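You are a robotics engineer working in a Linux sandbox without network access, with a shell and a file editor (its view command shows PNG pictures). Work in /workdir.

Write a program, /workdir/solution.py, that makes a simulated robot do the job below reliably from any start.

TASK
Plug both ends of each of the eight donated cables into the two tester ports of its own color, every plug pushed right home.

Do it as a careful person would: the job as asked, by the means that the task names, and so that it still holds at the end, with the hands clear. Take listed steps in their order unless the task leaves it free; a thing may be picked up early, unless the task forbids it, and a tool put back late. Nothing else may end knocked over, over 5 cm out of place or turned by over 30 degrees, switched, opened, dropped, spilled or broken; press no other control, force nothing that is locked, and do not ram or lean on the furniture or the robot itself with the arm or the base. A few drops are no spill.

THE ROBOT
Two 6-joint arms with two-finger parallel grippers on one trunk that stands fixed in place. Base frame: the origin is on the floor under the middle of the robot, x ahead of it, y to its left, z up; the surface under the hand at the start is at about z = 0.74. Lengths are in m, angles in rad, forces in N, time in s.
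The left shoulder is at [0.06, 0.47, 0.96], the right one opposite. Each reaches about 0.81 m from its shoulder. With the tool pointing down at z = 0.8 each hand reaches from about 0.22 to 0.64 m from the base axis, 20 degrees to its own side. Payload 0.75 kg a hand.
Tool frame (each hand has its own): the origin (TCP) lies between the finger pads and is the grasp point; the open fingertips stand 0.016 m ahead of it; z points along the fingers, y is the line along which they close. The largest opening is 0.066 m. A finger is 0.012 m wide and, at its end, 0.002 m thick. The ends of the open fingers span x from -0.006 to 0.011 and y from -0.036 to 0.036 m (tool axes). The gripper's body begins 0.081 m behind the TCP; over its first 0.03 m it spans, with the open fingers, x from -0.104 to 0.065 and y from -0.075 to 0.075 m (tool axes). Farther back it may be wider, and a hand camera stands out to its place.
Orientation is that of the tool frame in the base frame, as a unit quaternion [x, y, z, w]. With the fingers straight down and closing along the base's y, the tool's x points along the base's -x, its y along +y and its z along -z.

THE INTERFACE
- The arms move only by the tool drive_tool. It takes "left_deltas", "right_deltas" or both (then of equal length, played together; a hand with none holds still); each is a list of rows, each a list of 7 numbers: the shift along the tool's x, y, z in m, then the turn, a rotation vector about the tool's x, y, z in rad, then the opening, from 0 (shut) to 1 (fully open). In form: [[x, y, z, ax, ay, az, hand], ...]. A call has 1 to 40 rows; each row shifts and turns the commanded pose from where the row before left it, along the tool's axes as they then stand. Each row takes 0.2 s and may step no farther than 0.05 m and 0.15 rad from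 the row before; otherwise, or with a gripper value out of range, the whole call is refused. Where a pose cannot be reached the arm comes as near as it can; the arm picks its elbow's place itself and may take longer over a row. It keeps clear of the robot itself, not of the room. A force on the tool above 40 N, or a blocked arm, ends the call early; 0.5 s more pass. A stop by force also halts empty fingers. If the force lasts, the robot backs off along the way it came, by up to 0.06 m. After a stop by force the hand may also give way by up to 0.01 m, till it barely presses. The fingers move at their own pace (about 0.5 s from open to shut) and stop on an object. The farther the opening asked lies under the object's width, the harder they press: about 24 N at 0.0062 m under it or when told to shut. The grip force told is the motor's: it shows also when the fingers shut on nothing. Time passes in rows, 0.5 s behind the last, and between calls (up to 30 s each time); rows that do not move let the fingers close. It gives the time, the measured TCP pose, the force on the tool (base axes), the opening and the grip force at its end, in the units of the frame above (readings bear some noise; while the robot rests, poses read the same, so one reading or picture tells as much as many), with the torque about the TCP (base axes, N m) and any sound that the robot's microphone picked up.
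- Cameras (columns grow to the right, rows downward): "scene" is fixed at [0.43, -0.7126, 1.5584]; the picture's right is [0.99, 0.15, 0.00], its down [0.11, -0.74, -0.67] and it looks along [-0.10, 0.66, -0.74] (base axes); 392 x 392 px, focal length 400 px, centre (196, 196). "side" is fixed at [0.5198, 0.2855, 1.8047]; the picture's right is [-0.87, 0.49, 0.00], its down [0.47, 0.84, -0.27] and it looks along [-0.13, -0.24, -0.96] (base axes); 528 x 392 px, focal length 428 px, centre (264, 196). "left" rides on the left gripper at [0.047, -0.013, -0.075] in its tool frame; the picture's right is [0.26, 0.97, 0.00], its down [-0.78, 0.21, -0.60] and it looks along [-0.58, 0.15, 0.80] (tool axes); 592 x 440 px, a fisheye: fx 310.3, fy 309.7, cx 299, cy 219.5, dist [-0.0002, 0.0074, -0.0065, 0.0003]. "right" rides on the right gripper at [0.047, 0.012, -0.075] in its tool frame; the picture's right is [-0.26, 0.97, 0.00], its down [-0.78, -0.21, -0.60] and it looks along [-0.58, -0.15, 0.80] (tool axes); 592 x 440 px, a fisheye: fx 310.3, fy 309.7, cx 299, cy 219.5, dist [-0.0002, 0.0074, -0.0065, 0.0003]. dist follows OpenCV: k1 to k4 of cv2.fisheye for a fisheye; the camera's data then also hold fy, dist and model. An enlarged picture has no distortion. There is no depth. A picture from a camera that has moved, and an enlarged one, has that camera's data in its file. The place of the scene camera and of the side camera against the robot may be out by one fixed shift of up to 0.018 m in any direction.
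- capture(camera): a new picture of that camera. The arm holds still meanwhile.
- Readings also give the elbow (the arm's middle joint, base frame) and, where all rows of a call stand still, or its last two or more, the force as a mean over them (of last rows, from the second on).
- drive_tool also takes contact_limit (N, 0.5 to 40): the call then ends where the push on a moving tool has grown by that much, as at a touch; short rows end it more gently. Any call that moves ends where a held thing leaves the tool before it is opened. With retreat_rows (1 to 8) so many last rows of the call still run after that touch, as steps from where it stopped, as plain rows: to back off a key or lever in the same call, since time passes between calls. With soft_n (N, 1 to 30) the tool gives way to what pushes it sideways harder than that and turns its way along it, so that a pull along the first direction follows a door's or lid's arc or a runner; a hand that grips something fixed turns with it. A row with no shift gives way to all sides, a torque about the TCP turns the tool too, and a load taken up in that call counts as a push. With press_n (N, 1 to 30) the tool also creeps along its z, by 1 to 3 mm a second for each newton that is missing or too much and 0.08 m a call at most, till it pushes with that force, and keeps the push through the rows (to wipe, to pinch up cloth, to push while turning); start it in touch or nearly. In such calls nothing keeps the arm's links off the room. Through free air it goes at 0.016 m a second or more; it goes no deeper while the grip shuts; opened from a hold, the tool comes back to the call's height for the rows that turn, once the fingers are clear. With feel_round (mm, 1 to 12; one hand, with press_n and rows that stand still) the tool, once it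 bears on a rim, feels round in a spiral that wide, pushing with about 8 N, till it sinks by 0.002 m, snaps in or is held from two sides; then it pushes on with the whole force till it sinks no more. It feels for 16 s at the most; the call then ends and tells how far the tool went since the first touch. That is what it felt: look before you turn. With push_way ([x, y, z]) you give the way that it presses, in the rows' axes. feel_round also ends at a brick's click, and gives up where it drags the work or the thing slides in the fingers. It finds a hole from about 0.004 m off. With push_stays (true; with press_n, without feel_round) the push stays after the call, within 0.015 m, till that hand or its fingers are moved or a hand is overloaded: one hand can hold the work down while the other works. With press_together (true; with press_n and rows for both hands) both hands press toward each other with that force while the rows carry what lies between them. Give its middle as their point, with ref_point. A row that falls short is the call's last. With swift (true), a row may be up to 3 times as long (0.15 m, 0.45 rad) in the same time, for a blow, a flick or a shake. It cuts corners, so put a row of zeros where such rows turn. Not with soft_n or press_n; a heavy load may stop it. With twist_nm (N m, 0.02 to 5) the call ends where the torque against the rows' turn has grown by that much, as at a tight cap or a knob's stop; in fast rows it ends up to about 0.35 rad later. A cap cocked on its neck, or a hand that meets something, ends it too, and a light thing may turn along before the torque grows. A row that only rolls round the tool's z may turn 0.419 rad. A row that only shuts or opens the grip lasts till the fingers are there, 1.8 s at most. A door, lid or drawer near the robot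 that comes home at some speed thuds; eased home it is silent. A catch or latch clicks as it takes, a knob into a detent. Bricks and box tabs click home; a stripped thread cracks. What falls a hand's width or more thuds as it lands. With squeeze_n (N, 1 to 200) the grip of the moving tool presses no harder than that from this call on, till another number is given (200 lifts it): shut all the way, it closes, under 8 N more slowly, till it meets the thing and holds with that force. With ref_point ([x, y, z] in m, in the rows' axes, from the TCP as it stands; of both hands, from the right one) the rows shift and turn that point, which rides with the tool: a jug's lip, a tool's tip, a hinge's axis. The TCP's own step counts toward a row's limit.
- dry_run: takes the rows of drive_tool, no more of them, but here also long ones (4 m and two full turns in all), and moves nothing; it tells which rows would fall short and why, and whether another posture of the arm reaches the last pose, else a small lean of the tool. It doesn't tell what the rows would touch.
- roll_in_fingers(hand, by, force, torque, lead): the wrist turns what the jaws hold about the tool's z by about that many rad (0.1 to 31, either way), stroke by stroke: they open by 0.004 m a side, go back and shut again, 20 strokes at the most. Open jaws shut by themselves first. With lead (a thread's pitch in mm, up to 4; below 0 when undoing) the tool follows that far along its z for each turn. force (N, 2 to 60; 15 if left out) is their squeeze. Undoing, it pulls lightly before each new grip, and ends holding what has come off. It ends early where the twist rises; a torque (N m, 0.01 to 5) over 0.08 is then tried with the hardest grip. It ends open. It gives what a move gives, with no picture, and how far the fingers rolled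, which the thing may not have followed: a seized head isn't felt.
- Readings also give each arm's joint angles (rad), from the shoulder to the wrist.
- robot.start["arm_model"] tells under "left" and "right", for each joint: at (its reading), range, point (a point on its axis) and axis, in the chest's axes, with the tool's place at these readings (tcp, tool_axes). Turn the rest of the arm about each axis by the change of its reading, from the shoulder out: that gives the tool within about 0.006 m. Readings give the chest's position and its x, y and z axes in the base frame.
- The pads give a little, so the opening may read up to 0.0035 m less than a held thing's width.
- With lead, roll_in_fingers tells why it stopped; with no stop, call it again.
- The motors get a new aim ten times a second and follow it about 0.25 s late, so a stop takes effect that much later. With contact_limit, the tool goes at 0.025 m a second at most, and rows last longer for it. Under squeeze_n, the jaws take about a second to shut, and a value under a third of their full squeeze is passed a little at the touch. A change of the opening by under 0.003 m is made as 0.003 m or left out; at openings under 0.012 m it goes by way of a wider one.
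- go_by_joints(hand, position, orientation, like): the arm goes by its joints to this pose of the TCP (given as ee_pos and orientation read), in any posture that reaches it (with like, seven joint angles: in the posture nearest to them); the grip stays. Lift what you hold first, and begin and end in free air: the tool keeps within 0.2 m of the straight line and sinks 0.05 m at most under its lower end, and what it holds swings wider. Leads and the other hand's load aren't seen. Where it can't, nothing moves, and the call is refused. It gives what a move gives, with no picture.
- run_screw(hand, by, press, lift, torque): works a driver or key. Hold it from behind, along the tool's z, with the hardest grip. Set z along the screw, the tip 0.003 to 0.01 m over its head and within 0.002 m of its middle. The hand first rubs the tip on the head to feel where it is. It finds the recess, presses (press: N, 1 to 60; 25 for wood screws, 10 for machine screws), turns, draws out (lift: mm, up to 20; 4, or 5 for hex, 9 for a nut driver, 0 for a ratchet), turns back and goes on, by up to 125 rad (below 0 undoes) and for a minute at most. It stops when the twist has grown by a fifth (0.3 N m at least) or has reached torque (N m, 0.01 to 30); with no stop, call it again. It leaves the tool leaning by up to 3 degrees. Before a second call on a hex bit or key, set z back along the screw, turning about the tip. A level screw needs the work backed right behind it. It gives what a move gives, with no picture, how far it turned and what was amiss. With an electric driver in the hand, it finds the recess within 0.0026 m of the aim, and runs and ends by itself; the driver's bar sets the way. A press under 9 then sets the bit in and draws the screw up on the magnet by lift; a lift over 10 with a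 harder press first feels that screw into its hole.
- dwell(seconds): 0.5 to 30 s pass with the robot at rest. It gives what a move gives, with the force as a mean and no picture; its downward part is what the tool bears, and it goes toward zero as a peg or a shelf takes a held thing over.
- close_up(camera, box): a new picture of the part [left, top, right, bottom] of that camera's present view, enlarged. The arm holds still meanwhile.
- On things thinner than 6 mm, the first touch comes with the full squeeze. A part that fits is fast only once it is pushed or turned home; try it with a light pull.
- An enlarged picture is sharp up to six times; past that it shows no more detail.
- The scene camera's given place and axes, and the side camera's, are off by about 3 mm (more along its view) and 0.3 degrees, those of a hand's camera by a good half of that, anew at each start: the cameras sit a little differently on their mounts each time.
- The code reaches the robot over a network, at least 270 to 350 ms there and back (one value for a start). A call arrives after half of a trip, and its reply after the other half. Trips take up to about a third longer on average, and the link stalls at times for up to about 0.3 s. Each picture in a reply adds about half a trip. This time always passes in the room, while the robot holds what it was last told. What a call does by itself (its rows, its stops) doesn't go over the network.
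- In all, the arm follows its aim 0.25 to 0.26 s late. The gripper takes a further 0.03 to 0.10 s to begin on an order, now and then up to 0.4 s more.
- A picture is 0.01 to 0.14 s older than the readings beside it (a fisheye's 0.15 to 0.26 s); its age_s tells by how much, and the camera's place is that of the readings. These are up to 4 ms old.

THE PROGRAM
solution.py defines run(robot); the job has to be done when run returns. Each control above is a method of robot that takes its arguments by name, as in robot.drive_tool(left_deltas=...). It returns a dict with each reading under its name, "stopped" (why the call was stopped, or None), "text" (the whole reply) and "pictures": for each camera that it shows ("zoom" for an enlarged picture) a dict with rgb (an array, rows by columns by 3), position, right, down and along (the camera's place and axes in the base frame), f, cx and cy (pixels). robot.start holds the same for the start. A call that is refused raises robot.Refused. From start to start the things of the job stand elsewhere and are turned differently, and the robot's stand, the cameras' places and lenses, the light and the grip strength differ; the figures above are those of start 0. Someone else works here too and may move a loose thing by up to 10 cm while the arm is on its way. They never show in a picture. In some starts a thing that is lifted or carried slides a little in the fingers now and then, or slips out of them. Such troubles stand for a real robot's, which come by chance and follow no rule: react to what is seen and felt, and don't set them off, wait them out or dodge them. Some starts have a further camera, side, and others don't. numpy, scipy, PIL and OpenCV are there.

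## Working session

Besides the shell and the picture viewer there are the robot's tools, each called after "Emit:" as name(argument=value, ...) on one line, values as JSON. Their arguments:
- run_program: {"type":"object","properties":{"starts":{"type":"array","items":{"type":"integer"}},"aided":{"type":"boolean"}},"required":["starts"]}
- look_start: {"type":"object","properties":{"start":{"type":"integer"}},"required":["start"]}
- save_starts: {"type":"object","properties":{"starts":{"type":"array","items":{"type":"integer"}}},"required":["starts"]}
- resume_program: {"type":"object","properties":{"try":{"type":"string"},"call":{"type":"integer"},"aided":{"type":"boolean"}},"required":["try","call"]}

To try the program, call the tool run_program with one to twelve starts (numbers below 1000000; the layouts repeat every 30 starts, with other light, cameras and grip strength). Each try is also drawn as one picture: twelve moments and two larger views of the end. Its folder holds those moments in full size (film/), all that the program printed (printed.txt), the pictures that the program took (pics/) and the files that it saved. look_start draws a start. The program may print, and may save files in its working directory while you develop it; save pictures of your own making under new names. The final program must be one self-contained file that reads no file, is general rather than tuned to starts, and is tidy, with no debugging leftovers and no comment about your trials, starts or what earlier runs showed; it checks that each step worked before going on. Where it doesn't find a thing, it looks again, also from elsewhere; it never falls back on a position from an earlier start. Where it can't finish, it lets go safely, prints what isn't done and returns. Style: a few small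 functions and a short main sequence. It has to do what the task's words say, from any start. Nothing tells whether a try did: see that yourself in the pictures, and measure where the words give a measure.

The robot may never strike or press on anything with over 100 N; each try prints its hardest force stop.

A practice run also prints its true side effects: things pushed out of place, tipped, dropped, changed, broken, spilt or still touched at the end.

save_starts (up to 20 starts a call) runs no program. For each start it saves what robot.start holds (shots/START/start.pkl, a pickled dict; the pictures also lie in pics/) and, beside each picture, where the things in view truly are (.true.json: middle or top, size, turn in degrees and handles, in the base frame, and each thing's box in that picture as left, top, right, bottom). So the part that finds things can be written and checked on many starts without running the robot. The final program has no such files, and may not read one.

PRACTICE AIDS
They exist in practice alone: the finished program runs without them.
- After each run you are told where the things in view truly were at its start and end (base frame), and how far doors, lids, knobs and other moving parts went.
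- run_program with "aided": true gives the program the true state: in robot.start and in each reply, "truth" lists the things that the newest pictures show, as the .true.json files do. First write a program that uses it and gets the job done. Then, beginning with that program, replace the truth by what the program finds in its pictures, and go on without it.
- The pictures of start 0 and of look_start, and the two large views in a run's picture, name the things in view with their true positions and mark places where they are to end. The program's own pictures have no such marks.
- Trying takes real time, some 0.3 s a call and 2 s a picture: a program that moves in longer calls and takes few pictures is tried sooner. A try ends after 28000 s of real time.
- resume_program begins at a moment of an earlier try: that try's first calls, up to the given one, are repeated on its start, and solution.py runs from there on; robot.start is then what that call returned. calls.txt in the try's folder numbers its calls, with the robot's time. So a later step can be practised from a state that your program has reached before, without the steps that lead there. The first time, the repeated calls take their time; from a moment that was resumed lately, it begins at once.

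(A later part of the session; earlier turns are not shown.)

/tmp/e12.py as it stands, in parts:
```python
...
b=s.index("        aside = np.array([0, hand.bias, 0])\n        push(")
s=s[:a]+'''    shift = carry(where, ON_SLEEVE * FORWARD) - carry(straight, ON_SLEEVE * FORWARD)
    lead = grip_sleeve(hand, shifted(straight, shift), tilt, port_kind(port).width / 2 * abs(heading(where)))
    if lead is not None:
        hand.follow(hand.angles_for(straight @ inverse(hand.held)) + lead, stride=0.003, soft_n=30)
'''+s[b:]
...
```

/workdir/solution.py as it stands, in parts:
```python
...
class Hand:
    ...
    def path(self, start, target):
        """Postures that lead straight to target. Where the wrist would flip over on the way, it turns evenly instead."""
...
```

View /workdir/v/a.png

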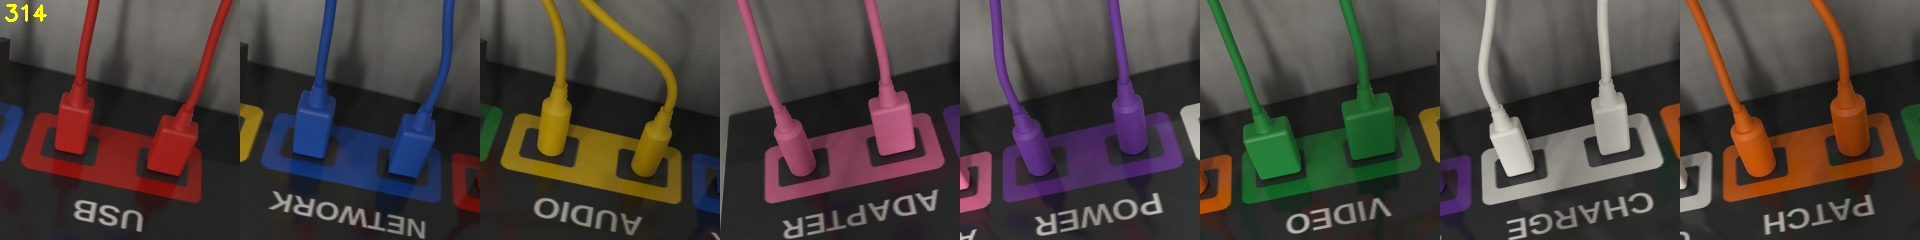

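Emit:
run_program(starts=[330,331,333,335,338,340,341,343,345,347,350,351])

```text
start 330: the program ran to its end; ended at 1493 s after 900 calls; force stops 0; side effects: none; picture: runs/047_start330/film.png
truly, at the start (base frame, m): red cable middle [0.286, 0.201, 0.743]; red plug middle [0.386, 0.23, 0.745], turned -86.0 degrees; red plug middle [0.382, 0.185, 0.745], turned -86.0 degrees; blue cable middle [0.327, 0.289, 0.743]; blue plug middle [0.396, 0.358, 0.747], turned -58.0 degrees; blue plug middle [0.425, 0.323, 0.747], turned -58.0 degrees; yellow cable middle [0.35, 0.147, 0.743]; yellow plug middle [0.447, 0.177, 0.746], turned -85.0 degrees; yellow plug middle [0.445, 0.132, 0.746], turned -85.0 degrees; green cable middle [0.306, -0.05, 0.743]; green plug middle [0.4, -0.025, 0.746], turned -88.0 degrees; green plug middle [0.408, -0.069, 0.746], turned -88.0 degrees; orange cable middle [0.302, 0.032, 0.743]; orange plug middle [0.41, 0.058, 0.747], turned -87.0 degrees; orange plug middle [0.406, 0.013, 0.747], turned -87.0 degrees; white cable middle [0.296, -0.175, 0.743]
truly, at the end (base frame, m): red cable middle [0.385, 0.292, 0.772]; red plug middle [0.48, 0.317, 0.792], turned -90.0 degrees; red plug middle [0.479, 0.272, 0.792], turned -90.0 degrees; blue cable middle [0.388, 0.201, 0.769]; blue plug middle [0.481, 0.227, 0.792], turned -90.0 degrees; blue plug middle [0.482, 0.182, 0.792], turned -90.0 degrees; yellow cable middle [0.388, 0.112, 0.775]; yellow plug middle [0.483, 0.138, 0.792], turned -90.0 degrees; yellow plug middle [0.482, 0.092, 0.792], turned -90.0 degrees; green cable middle [0.385, 0.027, 0.772]; green plug middle [0.48, 0.048, 0.792], turned -90.0 degrees; green plug middle [0.48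, 0.002, 0.792], turned -90.0 degrees; orange cable middle [0.39, -0.074, 0.768]; orange plug middle [0.49, -0.042, 0.792], turned -90.0 degrees; orange plug middle [0.491, -0.088, 0.792], turned -90.0 degrees; white cable middle [0.389, -0.153, 0.774]

start 331: the program ran to its end; ended at 1569 s after 962 calls; force stops 0; side effects: none; picture: runs/047_start331/film.png
truly, at the start (base frame, m): red cable middle [0.306, 0.306, 0.743]; red plug middle [0.401, 0.263, 0.745], turned -129.0 degrees; red plug middle [0.366, 0.231, 0.745], turned -125.0 degrees; blue cable middle [0.29, 0.316, 0.746]; blue plug middle [0.357, 0.388, 0.747], turned -57.0 degrees; blue plug middle [0.388, 0.353, 0.747], turned -57.0 degrees; yellow cable middle [0.341, 0.173, 0.743]; yellow plug middle [0.439, 0.204, 0.746], turned -85.0 degrees; yellow plug middle [0.437, 0.158, 0.746], turned -85.0 degrees; green cable middle [0.351, -0.038, 0.743]; green plug middle [0.443, -0.039, 0.746], turned -94.0 degrees; green plug middle [0.445, -0.085, 0.746], turned -94.0 degrees; orange cable middle [0.298, 0.098, 0.743]; orange plug middle [0.41, 0.106, 0.747], turned -97.0 degrees; orange plug middle [0.398, 0.063, 0.747], turned -97.0 degrees; white cable middle [0.282, -0.088, 0.743]
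truly, at the end (base frame, m): red cable middle [0.385, 0.343, 0.769]; red plug middle [0.48, 0.368, 0.791], turned -91.0 degrees; red plug middle [0.478, 0.323, 0.791], turned -90.0 degrees; blue cable middle [0.388, 0.252, 0.768]; blue plug middle [0.482, 0.278, 0.792], turned -90.0 degrees; blue plug middle [0.482, 0.232, 0.792], turned -89.0 degrees; yellow cable middle [0.388, 0.164, 0.775]; yellow plug middle [0.482, 0.188, 0.792], turned -90.0 degrees; yellow plug middle [0.483, 0.143, 0.792], turned -90.0 degrees; green cable middle [0.389, 0.095, 0.773]; green plug middle [0.48, 0.098, 0.792], turned -91.0 degrees; green plug middle [0.479, 0.053, 0.792], turned -90.0 degrees; orange cable middle [0.388, -0.027, 0.774]; orange plug middle [0.49, 0.008, 0.792], turned -89.0 degrees; orange plug middle [0.491, -0.037, 0.792], turned -90.0 degrees; white cable middle [0.389, -0.103, 0.774]

start 333: the program ran to its end; ended at 1474 s after 947 calls; force stops 0; side effects: none; picture: runs/047_start333/film.png
truly, at the start (base frame, m): red cable middle [0.329, 0.213, 0.743]; red plug middle [0.433, 0.222, 0.745], turned -97.0 degrees; red plug middle [0.42, 0.178, 0.745], turned -97.0 degrees; blue cable middle [0.345, 0.341, 0.743]; blue plug middle [0.441, 0.355, 0.747], turned -95.0 degrees; blue plug middle [0.443, 0.31, 0.747], turned -95.0 degrees; yellow cable middle [0.323, 0.098, 0.743]; yellow plug middle [0.417, 0.138, 0.746], turned -79.0 degrees; yellow plug middle [0.419, 0.093, 0.746], turned -79.0 degrees; green cable middle [0.285, -0.054, 0.743]; green plug middle [0.383, -0.058, 0.746], turned -106.0 degrees; green plug middle [0.375, -0.103, 0.746], turned -107.0 degrees; orange cable middle [0.27, 0.019, 0.743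]; orange plug middle [0.379, 0.038, 0.747], turned -90.0 degrees; orange plug middle [0.373, -0.007, 0.747], turned -92.0 degrees; white cable middle [0.356, -0.161, 0.743]
truly, at the end (base frame, m): red cable middle [0.385, 0.292, 0.772]; red plug middle [0.48, 0.317, 0.792], turned -90.0 degrees; red plug middle [0.479, 0.272, 0.792], turned -90.0 degrees; blue cable middle [0.388, 0.204, 0.768]; blue plug middle [0.482, 0.227, 0.792], turned -90.0 degrees; blue plug middle [0.482, 0.182, 0.792], turned -90.0 degrees; yellow cable middle [0.388, 0.114, 0.774]; yellow plug middle [0.483, 0.138, 0.792], turned -90.0 degrees; yellow plug middle [0.482, 0.092, 0.791], turned -89.0 degrees; green cable middle [0.385, 0.027, 0.772]; green plug middle [0.48, 0.047, 0.792], turned -90.0 degrees; green plug middle [0.48, 0.002, 0.792], turned -89.0 degrees; orange cable middle [0.39, -0.076, 0.768]; orange plug middle [0.491, -0.043, 0.792], turned -90.0 degrees; orange plug middle [0.49, -0.088, 0.792], turned -90.0 degrees; white cable middle [0.389, -0.152, 0.773]

start 335: the program ran to its end; ended at 1614 s after 1000 calls; force stops 0; side effects: none; picture: runs/047_start335/film.png
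truly, at the start (base frame, m): red cable middle [0.398, 0.251, 0.75]; red plug middle [0.497, 0.227, 0.745], turned -115.0 degrees; red plug middle [0.472, 0.189, 0.745], turned -115.0 degrees; blue cable middle [0.326, 0.213, 0.744]; blue plug middle [0.387, 0.291, 0.747], turned -51.0 degrees; blue plug middle [0.418, 0.259, 0.747], turned -53.0 degrees; yellow cable middle [0.36, 0.154, 0.744]; yellow plug middle [0.459, 0.131, 0.746], turned -112.0 degrees; yellow plug middle [0.438, 0.099, 0.746], turned -111.0 degrees; green cable middle [0.393, -0.094, 0.743]; green plug middle [0.49, -0.1, 0.746], turned -106.0 degrees; green plug middle [0.483, -0.145, 0.746], turned -106.0 degrees; orange cable middle [0.323, 0.026, 0.743]; orange plug middle [0.433, 0.042, 0.747], turned -93.0 degrees; orange plug middle [0.425, -0.002, 0.747], turned -93.0 degrees; white cable middle [0.319, -0.174, 0.744]
truly, at the end (base frame, m): red cable middle [0.435, 0.296, 0.78]; red plug middle [0.53, 0.317, 0.792], turned -90.0 degrees; red plug middle [0.529, 0.272, 0.792], turned -90.0 degrees; blue cable middle [0.444, 0.184, 0.768]; blue plug middle [0.532, 0.227, 0.792], turned -90.0 degrees; blue plug middle [0.532, 0.183, 0.792], turned -90.0 degrees; yellow cable middle [0.445, 0.135, 0.776]; yellow plug middle [0.533, 0.138, 0.792], turned -86.0 degrees; yellow plug middle [0.533, 0.093, 0.792], turned -90.0 degrees; green cable middle [0.436, 0.027, 0.771]; green plug middle [0.53, 0.047, 0.792], turned -90.0 degrees; green plug middle [0.53, 0.002, 0.792], turned -90.0 degrees; orange cable middle [0.44, -0.076, 0.768]; orange plug middle [0.54, -0.042, 0.792], turned -90.0 degrees; orange plug middle [0.541, -0.088, 0.792], turned -90.0 degrees; white cable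 middle [0.438, -0.155, 0.773]

start 338: the program ran to its end; ended at 1671 s after 1019 calls; force stops 0; side effects: none; picture: runs/047_start338/film.png
truly, at the start (base frame, m): red cable middle [0.305, 0.165, 0.743]; red plug middle [0.408, 0.17, 0.745], turned -100.0 degrees; red plug middle [0.394, 0.127, 0.745], turned -100.0 degrees; blue cable middle [0.263, 0.275, 0.743]; blue plug middle [0.36, 0.28, 0.747], turned -100.0 degrees; blue plug middle [0.358, 0.235, 0.747], turned -100.0 degrees; yellow cable middle [0.306, 0.073, 0.743]; yellow plug middle [0.406, 0.091, 0.746], turned -92.0 degrees; yellow plug middle [0.398, 0.046, 0.746], turned -92.0 degrees; green cable middle [0.335, -0.122, 0.743]; green plug middle [0.427, -0.088, 0.746], turned -83.0 degrees; green plug middle [0.438, -0.132, 0.746], turned -83.0 degrees; orange cable middle [0.318, -0.003, 0.743]; orange plug middle [0.429, 0.007, 0.747], turned -97.0 degrees; orange plug middle [0.418, -0.037, 0.747], turned -97.0 degrees; white cable middle [0.341, -0.228, 0.743]
truly, at the end (base frame, m): red cable middle [0.385, 0.242, 0.772]; red plug middle [0.48, 0.268, 0.792], turned -90.0 degrees; red plug middle [0.479, 0.223, 0.792], turned -90.0 degrees; blue cable middle [0.389, 0.15, 0.768]; blue plug middle [0.482, 0.178, 0.792], turned -90.0 degrees; blue plug middle [0.482, 0.132, 0.792], turned -89.0 degrees; yellow cable middle [0.389, 0.068, 0.772]; yellow plug middle [0.483, 0.088, 0.792], turned -90.0 degrees; yellow plug middle [0.482, 0.043, 0.792], turned -90.0 degrees; green cable middle [0.385, -0.023, 0.773]; green plug middle [0.48, -0.002, 0.792], turned -90.0 degrees; green plug middle [0.48, -0.047, 0.792], turned -90.0 degrees; orange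 cable middle [0.39, -0.124, 0.768]; orange plug middle [0.491, -0.092, 0.792], turned -90.0 degrees; orange plug middle [0.491, -0.137, 0.792], turned -90.0 degrees; white cable middle [0.389, -0.203, 0.772]

start 340: the program ran to its end; ended at 1517 s after 996 calls; force stops 0; side effects: none; picture: runs/047_start340/film.png
truly, at the start (base frame, m): red cable middle [0.325, 0.057, 0.743]; red plug middle [0.406, 0.122, 0.745], turned -64.0 degrees; red plug middle [0.42, 0.078, 0.745], turned -64.0 degrees; blue cable middle [0.374, 0.221, 0.743]; blue plug middle [0.469, 0.244, 0.747], turned -90.0 degrees; blue plug middle [0.476, 0.199, 0.747], turned -90.0 degrees; yellow cable middle [0.406, 0.052, 0.748]; yellow plug middle [0.497, 0.089, 0.746], turned -76.0 degrees; yellow plug middle [0.502, 0.044, 0.746], turned -76.0 degrees; green cable middle [0.389, -0.14, 0.743]; green plug middle [0.486, -0.135, 0.746], turned -101.0 degrees; green plug middle [0.484, -0.18, 0.746], turned -101.0 degrees; orange cable middle [0.358, -0.069, 0.743]; orange plug middle [0.466, -0.039, 0.747], turned -86.0 degrees; orange plug middle [0.463, -0.085, 0.747], turned -86.0 degrees; white cable middle [0.325, -0.236, 0.743]
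truly, at the end (base frame, m): red cable middle [0.435, 0.192, 0.77]; red plug middle [0.53, 0.217, 0.792], turned -90.0 degrees; red plug middle [0.529, 0.172, 0.792], turned -90.0 degrees; blue cable middle [0.438, 0.103, 0.769]; blue plug middle [0.532, 0.127, 0.792], turned -89.0 degrees; blue plug middle [0.532, 0.082, 0.792], turned -89.0 degrees; yellow cable middle [0.44, 0.02, 0.775]; yellow plug middle [0.533, 0.037, 0.792], turned -91.0 degrees; yellow plug middle [0.533, -0.008, 0.792], turned -90.0 degrees; green cable middle [0.435, -0.072, 0.771]; green plug middle [0.53, -0.052, 0.792], turned -90.0 degrees; green plug middle [0.53, -0.098, 0.791], turned -90.0 degrees; orange cable middle [0.44, -0.174, 0.768]; orange plug middle [0.54, -0.142, 0.792], turned -91.0 degrees; orange plug middle [0.541, -0.188, 0.792], turned -90.0 degrees; white cable middle [0.439, -0.252, 0.773]

start 341: the program ran to its end; ended at 1697 s after 1063 calls; force stops 0; side effects: none; picture: runs/047_start341/film.png
truly, at the start (base frame, m): red cable middle [0.25, 0.228, 0.743]; red plug middle [0.353, 0.238, 0.745], turned -97.0 degrees; red plug middle [0.341, 0.194, 0.745], turned -97.0 degrees; blue cable middle [0.354, 0.285, 0.743]; blue plug middle [0.451, 0.296, 0.747], turned -97.0 degrees; blue plug middle [0.452, 0.251, 0.747], turned -97.0 degrees; yellow cable middle [0.344, 0.152, 0.743]; yellow plug middle [0.445, 0.134, 0.746], turned -114.0 degrees; yellow plug middle [0.421, 0.095, 0.746], turned -114.0 degrees; green cable middle [0.339, -0.084, 0.743]; green plug middle [0.435, -0.062, 0.746], turned -91.0 degrees; green plug middle [0.44, -0.107, 0.746], turned -91.0 degrees; orange cable middle [0.294, 0.046, 0.743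]; orange plug middle [0.405, 0.049, 0.747], turned -100.0 degrees; orange plug middle [0.392, 0.006, 0.747], turned -100.0 degrees; white cable middle [0.266, -0.143, 0.744]
truly, at the end (base frame, m): red cable middle [0.385, 0.294, 0.772]; red plug middle [0.48, 0.318, 0.791], turned -91.0 degrees; red plug middle [0.479, 0.272, 0.792], turned -90.0 degrees; blue cable middle [0.388, 0.211, 0.77]; blue plug middle [0.482, 0.228, 0.792], turned -90.0 degrees; blue plug middle [0.482, 0.182, 0.791], turned -90.0 degrees; yellow cable middle [0.389, 0.111, 0.775]; yellow plug middle [0.483, 0.138, 0.792], turned -90.0 degrees; yellow plug middle [0.483, 0.093, 0.792], turned -90.0 degrees; green cable middle [0.385, 0.024, 0.772]; green plug middle [0.48, 0.048, 0.792], turned -90.0 degrees; green plug middle [0.48, 0.002, 0.792], turned -90.0 degrees; orange cable middle [0.391, -0.078, 0.768]; orange plug middle [0.491, -0.042, 0.792], turned -91.0 degrees; orange plug middle [0.491, -0.088, 0.792], turned -90.0 degrees; white cable middle [0.388, -0.153, 0.779]

start 343: the program ran to its end; ended at 1373 s after 862 calls; force stops 0; side effects: none; picture: runs/047_start343/film.png
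truly, at the start (base frame, m): red cable middle [0.321, 0.156, 0.743]; red plug middle [0.421, 0.178, 0.745], turned -86.0 degrees; red plug middle [0.416, 0.136, 0.745], turned -92.0 degrees; blue cable middle [0.331, 0.288, 0.743]; blue plug middle [0.424, 0.319, 0.747], turned -85.0 degrees; blue plug middle [0.434, 0.274, 0.747], turned -85.0 degrees; yellow cable middle [0.321, 0.066, 0.743]; yellow plug middle [0.421, 0.088, 0.746], turned -89.0 degrees; yellow plug middle [0.415, 0.043, 0.746], turned -90.0 degrees; green cable middle [0.279, -0.109, 0.744]; green plug middle [0.376, -0.1, 0.746], turned -99.0 degrees; green plug middle [0.376, -0.146, 0.746], turned -99.0 degrees; orange cable middle [0.336, -0.063, 0.743]; orange plug middle [0.431, -0.003, 0.747], turned -69.0 degrees; orange plug middle [0.44, -0.048, 0.747], turned -69.0 degrees; white cable middle [0.282, -0.199, 0.743]
truly, at the end (base frame, m): red cable middle [0.386, 0.242, 0.769]; red plug middle [0.48, 0.267, 0.792], turned -90.0 degrees; red plug middle [0.479, 0.222, 0.791], turned -90.0 degrees; blue cable middle [0.387, 0.159, 0.772]; blue plug middle [0.482, 0.177, 0.792], turned -90.0 degrees; blue plug middle [0.482, 0.132, 0.791], turned -90.0 degrees; yellow cable middle [0.388, 0.064, 0.775]; yellow plug middle [0.483, 0.088, 0.792], turned -90.0 degrees; yellow plug middle [0.483, 0.043, 0.792], turned -90.0 degrees; green cable middle [0.385, -0.024, 0.772]; green plug middle [0.48, -0.003, 0.791], turned -90.0 degrees; green plug middle [0.48, -0.048, 0.792], turned -89.0 degrees; orange cable middle [0.39, -0.127, 0.768]; orange plug middle [0.49, -0.092, 0.792], turned -91.0 degrees; orange plug middle [0.491, -0.138, 0.792], turned -90.0 degrees; white cable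 middle [0.388, -0.203, 0.772]

start 345: the program ran to its end; ended at 2028 s after 1208 calls; force stops 0; side effects: none; picture: runs/047_start345/film.png
truly, at the start (base frame, m): red cable middle [0.296, 0.204, 0.743]; red plug middle [0.399, 0.217, 0.745], turned -95.0 degrees; red plug middle [0.387, 0.173, 0.746], turned -96.0 degrees; blue cable middle [0.333, 0.366, 0.743]; blue plug middle [0.43, 0.37, 0.747], turned -101.0 degrees; blue plug middle [0.428, 0.325, 0.747], turned -101.0 degrees; yellow cable middle [0.403, 0.17, 0.743]; yellow plug middle [0.49, 0.223, 0.746], turned -71.0 degrees; yellow plug middle [0.499, 0.178, 0.746], turned -71.0 degrees; green cable middle [0.34, -0.019, 0.743]; green plug middle [0.436, -0.002, 0.746], turned -94.0 degrees; green plug middle [0.439, -0.047, 0.746], turned -94.0 degrees; orange cable middle [0.366, 0.089, 0.743]; orange plug middle [0.476, 0.108, 0.747], turned -92.0 degrees; orange plug middle [0.469, 0.063, 0.747], turned -91.0 degrees; white cable middle [0.369, -0.102, 0.743]
truly, at the end (base frame, m): red cable middle [0.435, 0.342, 0.772]; red plug middle [0.53, 0.367, 0.792], turned -90.0 degrees; red plug middle [0.529, 0.322, 0.792], turned -90.0 degrees; blue cable middle [0.439, 0.251, 0.768]; blue plug middle [0.532, 0.277, 0.791], turned -90.0 degrees; blue plug middle [0.532, 0.232, 0.792], turned -90.0 degrees; yellow cable middle [0.438, 0.163, 0.776]; yellow plug middle [0.533, 0.188, 0.792], turned -90.0 degrees; yellow plug middle [0.532, 0.142, 0.792], turned -90.0 degrees; green cable middle [0.436, 0.078, 0.77]; green plug middle [0.53, 0.097, 0.792], turned -90.0 degrees; green plug middle [0.53, 0.052, 0.791], turned -90.0 degrees; orange cable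 middle [0.439, -0.026, 0.771]; orange plug middle [0.541, 0.008, 0.792], turned -90.0 degrees; orange plug middle [0.54, -0.038, 0.792], turned -90.0 degrees; white cable middle [0.439, -0.107, 0.772]
Letting go and looking again: the plug won't go in

start 347: the program ran to its end; ended at 1448 s after 878 calls; force stops 0; side effects: none; picture: runs/047_start347/film.png
truly, at the start (base frame, m): red cable middle [0.29, 0.152, 0.743]; red plug middle [0.36, 0.23, 0.745], turned -54.0 degrees; red plug middle [0.378, 0.188, 0.745], turned -54.0 degrees; blue cable middle [0.329, 0.29, 0.743]; blue plug middle [0.42, 0.327, 0.747], turned -81.0 degrees; blue plug middle [0.433, 0.283, 0.747], turned -81.0 degrees; yellow cable middle [0.258, 0.122, 0.745]; yellow plug middle [0.36, 0.136, 0.746], turned -93.0 degrees; yellow plug middle [0.348, 0.088, 0.746], turned -95.0 degrees; green cable middle [0.329, -0.074, 0.743]; green plug middle [0.423, -0.049, 0.746], turned -89.0 degrees; green plug middle [0.43, -0.094, 0.746], turned -89.0 degrees; orange cable middle [0.327, 0.058, 0.743]; orange plug middle [0.438, 0.053, 0.747], turned -104.0 degrees; orange plug middle [0.421, 0.011, 0.747], turned -104.0 degrees; white cable middle [0.318, -0.189, 0.743]
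truly, at the end (base frame, m): red cable middle [0.385, 0.292, 0.772]; red plug middle [0.48, 0.317, 0.792], turned -90.0 degrees; red plug middle [0.479, 0.272, 0.792], turned -90.0 degrees; blue cable middle [0.389, 0.2, 0.768]; blue plug middle [0.482, 0.227, 0.792], turned -90.0 degrees; blue plug middle [0.482, 0.183, 0.792], turned -90.0 degrees; yellow cable middle [0.388, 0.115, 0.775]; yellow plug middle [0.483, 0.138, 0.792], turned -90.0 degrees; yellow plug middle [0.482, 0.093, 0.792], turned -90.0 degrees; green cable middle [0.385, 0.027, 0.773]; green plug middle [0.48, 0.048, 0.792], turned -90.0 degrees; green plug middle [0.48, 0.002, 0.792], turned -89.0 degrees; orange cable middle [0.389, -0.074, 0.769]; orange plug middle [0.49, -0.042, 0.792], turned -90.0 degrees; orange plug middle [0.491, -0.088, 0.792], turned -90.0 degrees; white cable middle [0.393, -0.137, 0.77]

start 350: the program ran to its end; ended at 1674 s after 1023 calls; force stops 1, the hardest at 40 N; side effects: none; picture: runs/047_start350/film.png
truly, at the start (base frame, m): red cable middle [0.306, 0.274, 0.743]; red plug middle [0.41, 0.282, 0.745], turned -98.0 degrees; red plug middle [0.396, 0.238, 0.745], turned -98.0 degrees; blue cable middle [0.292, 0.338, 0.743]; blue plug middle [0.385, 0.366, 0.747], turned -86.0 degrees; blue plug middle [0.394, 0.322, 0.747], turned -86.0 degrees; yellow cable middle [0.333, 0.193, 0.743]; yellow plug middle [0.435, 0.195, 0.746], turned -101.0 degrees; yellow plug middle [0.42, 0.152, 0.746], turned -101.0 degrees; green cable middle [0.346, -0.015, 0.743]; green plug middle [0.44, 0.013, 0.746], turned -87.0 degrees; green plug middle [0.448, -0.031, 0.746], turned -87.0 degrees; orange cable middle [0.338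, 0.099, 0.743]; orange plug middle [0.449, 0.107, 0.747], turned -97.0 degrees; orange plug middle [0.438, 0.063, 0.747], turned -97.0 degrees; white cable middle [0.313, -0.102, 0.743]
truly, at the end (base frame, m): red cable middle [0.435, 0.342, 0.77]; red plug middle [0.53, 0.368, 0.791], turned -90.0 degrees; red plug middle [0.529, 0.322, 0.792], turned -90.0 degrees; blue cable middle [0.438, 0.25, 0.768]; blue plug middle [0.532, 0.277, 0.791], turned -90.0 degrees; blue plug middle [0.532, 0.232, 0.792], turned -89.0 degrees; yellow cable middle [0.438, 0.165, 0.775]; yellow plug middle [0.533, 0.188, 0.792], turned -90.0 degrees; yellow plug middle [0.533, 0.143, 0.792], turned -90.0 degrees; green cable middle [0.435, 0.078, 0.772]; green plug middle [0.53, 0.098, 0.792], turned -90.0 degrees; green plug middle [0.53, 0.053, 0.792], turned -91.0 degrees; orange cable middle [0.439, -0.027, 0.772]; orange plug middle [0.541, 0.008, 0.792], turned -90.0 degrees; orange plug middle [0.54, -0.038, 0.792], turned -90.0 degrees; white cable middle [0.439, -0.103, 0.771]

start 351: the program ran to its end; ended at 1479 s after 907 calls; force stops 0; side effects: none; picture: runs/047_start351/film.png
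truly, at the start (base frame, m): red cable middle [0.358, 0.288, 0.743]; red plug middle [0.46, 0.269, 0.745], turned -112.0 degrees; red plug middle [0.436, 0.23, 0.745], turned -112.0 degrees; blue cable middle [0.363, 0.396, 0.743]; blue plug middle [0.46, 0.4, 0.747], turned -101.0 degrees; blue plug middle [0.458, 0.355, 0.747], turned -101.0 degrees; yellow cable middle [0.385, 0.179, 0.743]; yellow plug middle [0.486, 0.19, 0.746], turned -92.0 degrees; yellow plug middle [0.477, 0.16, 0.746], turned -89.0 degrees; green cable middle [0.372, -0.016, 0.743]; green plug middle [0.466, 0.011, 0.746], turned -88.0 degrees; green plug middle [0.474, -0.034, 0.746], turned -88.0 degrees; orange cable middle [0.355, 0.116, 0.743]; orange plug middle [0.462, 0.095, 0.747], turned -113.0 degrees; orange plug middle [0.446, 0.062, 0.747], turned -110.0 degrees; white cable middle [0.374, -0.132, 0.743]
truly, at the end (base frame, m): red cable middle [0.435, 0.342, 0.772]; red plug middle [0.53, 0.367, 0.792], turned -90.0 degrees; red plug middle [0.529, 0.322, 0.792], turned -90.0 degrees; blue cable middle [0.438, 0.252, 0.768]; blue plug middle [0.532, 0.277, 0.792], turned -90.0 degrees; blue plug middle [0.532, 0.232, 0.792], turned -89.0 degrees; yellow cable middle [0.439, 0.167, 0.773]; yellow plug middle [0.533, 0.188, 0.792], turned -90.0 degrees; yellow plug middle [0.533, 0.143, 0.792], turned -90.0 degrees; green cable middle [0.435, 0.078, 0.772]; green plug middle [0.53, 0.098, 0.792], turned -90.0 degrees; green plug middle [0.53, 0.053, 0.792], turned -90.0 degrees; orange cable middle [0.439, -0.026, 0.771]; orange plug middle [0.541, 0.008, 0.792], turned -91.0 degrees; orange plug middle [0.54, -0.038, 0.792], turned -90.0 degrees; white cable middle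 [0.438, -0.103, 0.776]
```

```bash
cd /workdir && OMP_NUM_THREADS=1 python3 tools/last.py 047; for d in runs/047*; do echo $d; cat $d/printed.txt; done
```

```text
330 red -0.5,0/-0.7,0 blu 0.8,1/-0.9,0 yel -0.6,1/0.2,0 gre -0.5,0/-0.7,0 ora 0.2,1/-0.7,0 whi 7.3,9/0.2,1 pur -0.5,1/-0.9,0 pin -0.1,1/-0.6,1
331 red -0.2,0/0.2,0 blu -0.6,1/-0.3,0 yel 0.0,1/-0.3,0 gre -0.2,1/0.4,0 ora 0.2,0/-0.8,0 whi -0.1,1/-0.5,1 pur -0.6,1/-0.2,0 pin -0.6,0/0.5,0
333 red 0.1,0/0.1,0 blu -0.4,1/-0.5,0 yel -0.7,1/-0.0,0 gre -0.4,0/0.3,0 ora -0.6,0/0.0,1 whi -0.4,0/0.4,1 pur -0.1,1/1.1,0 pin 0.4,0/1.4,0
335 red -0.4,0/-0.6,0 blu -0.2,1/0.6,1 yel 0.1,1/-0.0,1 gre -0.5,0/-0.6,0 ora 0.6,0/-0.7,0 whi 0.2,2/0.6,2 pur 0.8,0/-0.7,0 pin -0.4,1/0.3,0
338 red -0.7,0/-0.4,0 blu -0.7,2/-0.5,0 yel -0.6,1/0.3,1 gre -0.9,0/-0.7,0 ora -0.3,1/-0.5,1 whi -0.1,1/-0.3,0 pur -0.0,0/0.0,1 pin -0.3,0/0.8,1
340 red -0.1,0/-0.1,0 blu -0.3,1/-0.1,0 yel -0.5,1/-0.3,0 gre -0.3,0/0.1,0 ora inf,0/inf,0 whi -0.1,1/-0.2,0 pur -0.5,0/-0.2,1 pin -0.2,0/-0.6,0
341 red -0.0,1/-0.4,0 blu -0.2,2/-0.1,0 yel -0.6,1/-0.7,1 gre -0.0,0/-0.7,0 ora -0.3,1/-0.7,0 whi -0.3,2/-0.5,1 pur -0.6,1/-0.3,0 pin 0.6,0/-0.7,1
343 red -0.5,0/-0.5,0 blu -1.9,1/-1.2,1 yel -0.5,1/-0.4,0 gre -0.5,1/-0.4,1 ora 1.1,1/-0.4,1 whi -3.2,9/-2.6,7 pur -0.1,0/-0.2,0 pin 0.8,0/-0.1,0
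345 red -0.6,1/-0.6,1 blu -0.3,1/-0.6,0 yel -0.3,1/0.5,0 gre -0.5,0/-0.3,0 ora -0.5,2/0.1,0 whi -0.3,2/-0.4,1 pur -0.5,1/-0.3,0 pin -0.5,0/-0.5,1
347 red -0.4,0/-0.6,0 blu -0.0,1/-0.6,0 yel -0.5,1/0.3,1 gre -0.3,0/-0.7,1 ora 0.4,1/-0.9,0 whi -0.3,2/-0.6,0 pur -0.2,0/-0.6,0 pin -0.5,0/0.3,1
350 red -0.1,1/-0.4,0 blu 0.6,1/0.2,1 yel 0.3,1/0.4,1 gre -0.3,0/-0.5,0 ora -0.4,1/-0.0,0 whi 0.4,1/0.3,0 pur -0.2,1/0.7,1 pin -0.6,0/-0.6,1
351 red -0.6,0/-0.7,0 blu -0.1,1/-0.5,0 yel -0.4,1/-0.4,2 gre -0.3,1/-0.7,0 ora -0.5,2/0.3,0 whi 13.2,0/inf,0 pur -0.1,0/-0.0,0 pin -1.6,6/0.2,5
runs/047_start330
runs/047_start331
runs/047_start333
runs/047_start335
runs/047_start338
runs/047_start340
runs/047_start341
runs/047_start343
runs/047_start345
Letting go and looking again: the plug won't go in
runs/047_start347
runs/047_start350
runs/047_start351
```

View /workdir/v/last_047.png

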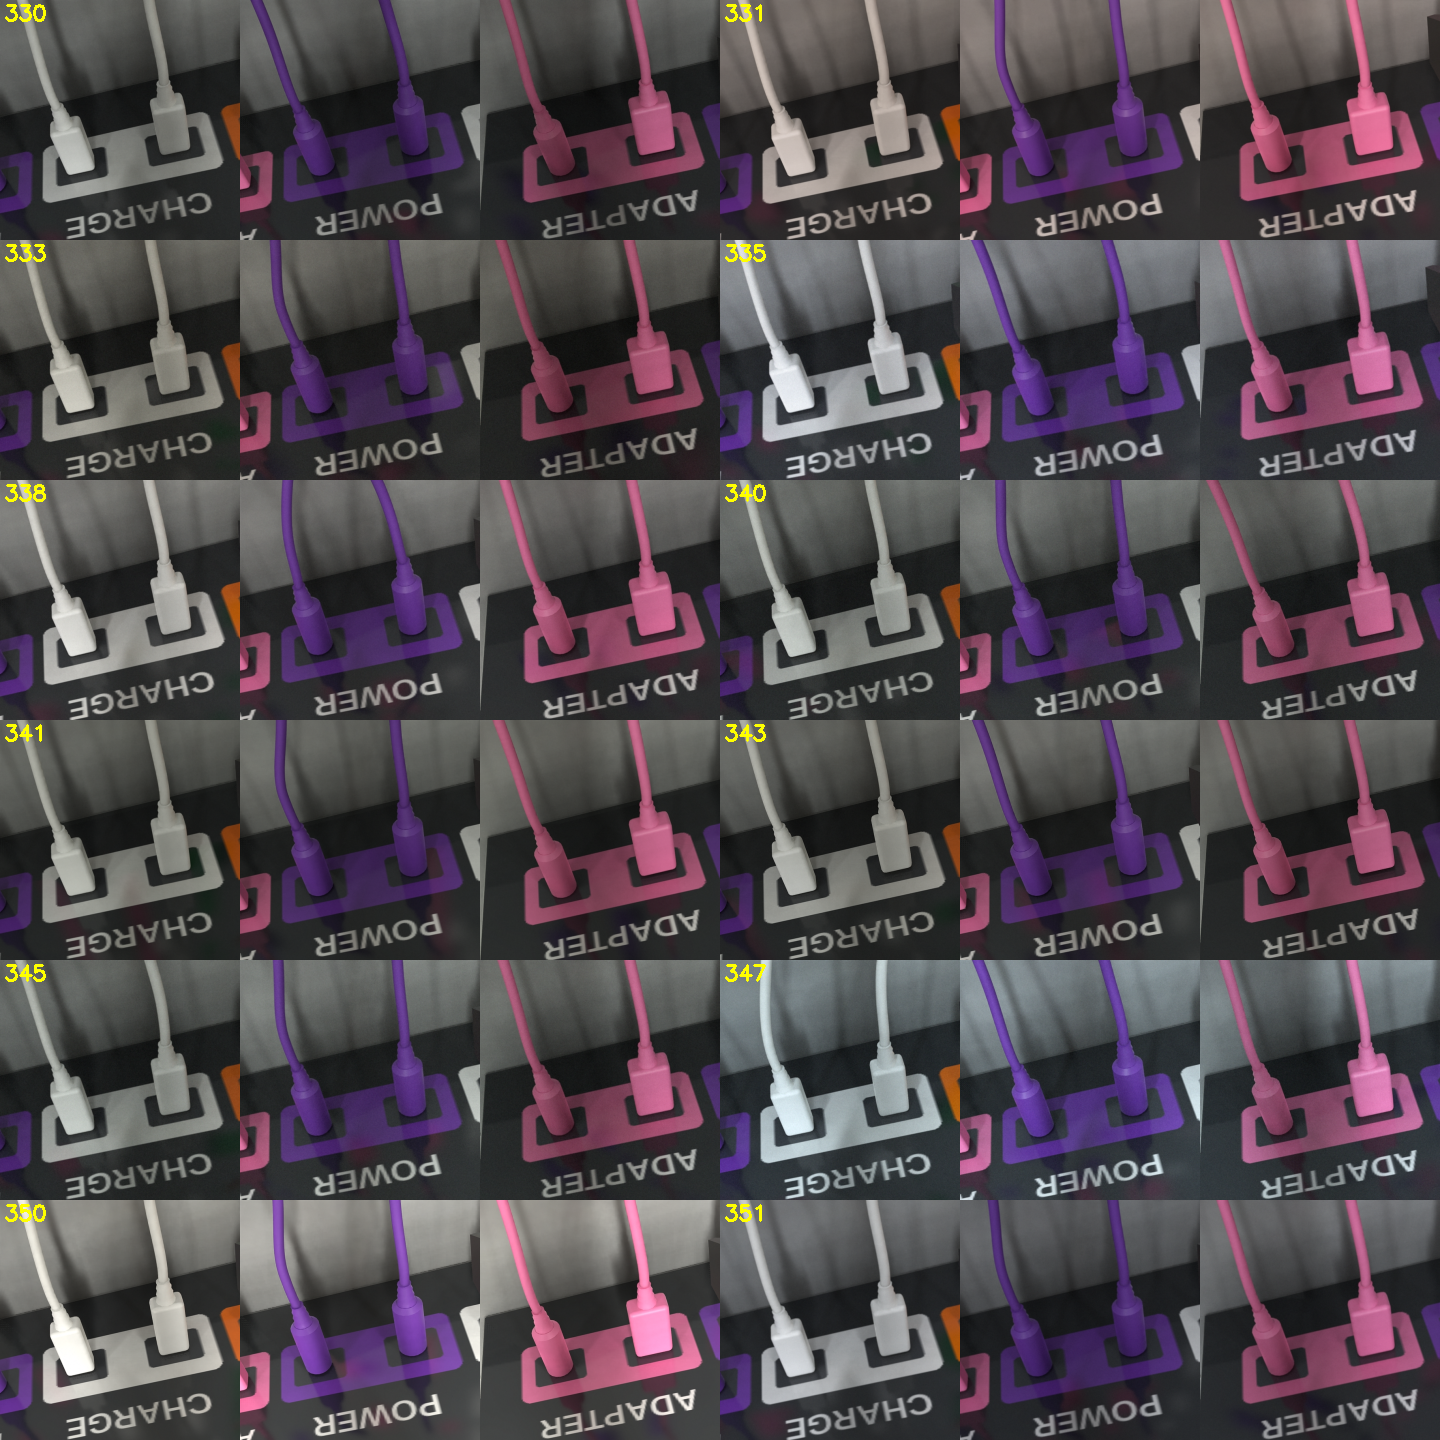

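```bash
cd /workdir && cat > /tmp/cmp.py <<'E'
import sys, glob, cv2, numpy as np
sys.path[:0]=['/workdir','/workdir/tools']
from last import one
from multiprocessing import Pool
want=[('330',5),('343',5),('351',5),('331',5),('351',7),('335',2)]
with Pool(4) as p: res=dict(p.map(one,[glob.glob('/workdir/runs/047_start'+s)[0] for s in sorted({w[0] for w in want})]))
ims=[]
for s,c in want:
    f=res['/workdir/runs/047_start'+s][c][0]
    im=cv2.resize(cv2.imread(f),(520,520),interpolation=cv2.INTER_AREA); cv2.putText(im,s+' '+f.split('/')[-1],(4,22),0,0.7,(0,255,255),2); ims.append(im)
cv2.imwrite('/workdir/v/b.png',np.vstack([np.hstack(ims[:3]),np.hstack(ims[3:])]))
E
OMP_NUM_THREADS=1 python3 /tmp/cmp.py; grep -n "def shortfall" -A45 solution.py
```

```text
1069:def shortfall(zoom, port):
1070-    """How far the plug in a port is from being right home, infinite if the port is empty, and how askew it sits."""
1071-    where, share = fit_in_port([zoom], port, LEVEL_IN_PORT)
1072-    where = fit_plug([zoom], port.colour, port_kind(port), where, SETTLED_IN_PORT, FINE[1:], "ends", HALF_BODY)[0]
1073-    return (-carry(where, HALF_BODY * FORWARD)[0], abs(heading(where))) if share > 0.14 else (np.inf, 0.0)
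1074-
1075-
1076-def view_panel(hand, colour):
1077-    hand.opening = FULL_OPENING
1078-    hand.travel(hand.first_easy([tool_pose([-0.1, panel_y(colour), 0.14], 0, tilt) for tilt in TILTS[1:]]))
1079-    hand.look()
1080-    return hand.look_at(np.array([-0.02, panel_y(colour), PORT_Z]), 0.05)
1081-
1082-
1083-# ---------------------------------------------------------------- moving a plug
1084-
1085-LIFT = 0.018
1086-
1087-
1088-def pick(hand, plug, table, tilt, skew, along):
1089-    """Brings the open fingers down on either side of a plug, clear of its neighbours, and shuts them."""
1090-    left, right = np.clip((finger_gaps(table, plug, along) - 0.0025) / 2, 0.0015, 0.0045)
1091-    where = skewed(plug.where, skew)
1092-    tool = grip_pose(where @ pose([0, (left - right) / 2, 0]), tilt, along)
1093-    hand.opening = 2 * half_width(plug.kind, along) / np.cos(skew) + 0.012 * np.tan(skew) + left + right
1094-    try:
1095-        hand.move(shifted(tool @ pose([0, 0, -0.028]), 0.03 * UP), tool @ pose([0, 0, -0.028]))
1096-        lead = hand.arrive(tool @ pose([0, 0, -0.019]), tool[:3, 2], 0.0008, 3)
1097-    except Setback:
1098-        raise Jam(plug)
1099-    hand.command(hand.angles_for(tool) + lead, stride=0.005, soft_n=30, contact_limit=15)
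1100-    if hand.misses(tool) > 0.007:
1101-        raise Jam(plug)
1102-    hand.grip(0.0)
1103-    if hand.width < 0.002:
1104-        raise Jam(plug)
1105-    held = inverse(hand.pose) @ where
1106-    hand.plug = plug
1107-    hand.held = pose(held[:3, 3] * (1, 0, 1), FINGERS_DOWN @ turn("y", -np.arctan2(-held[2, 0], -held[0, 0])))
1108-
1109-
1110-def route(hand, goal, shut_lanes, hop=0.0):
1111-    """Poses that take the held plug low over the table to goal, passing plugged cables at their far end.
1112-
1113-    On a long last stretch it rises to the height hop, so as not to shove loose cables ahead of it.
1114-    """
```

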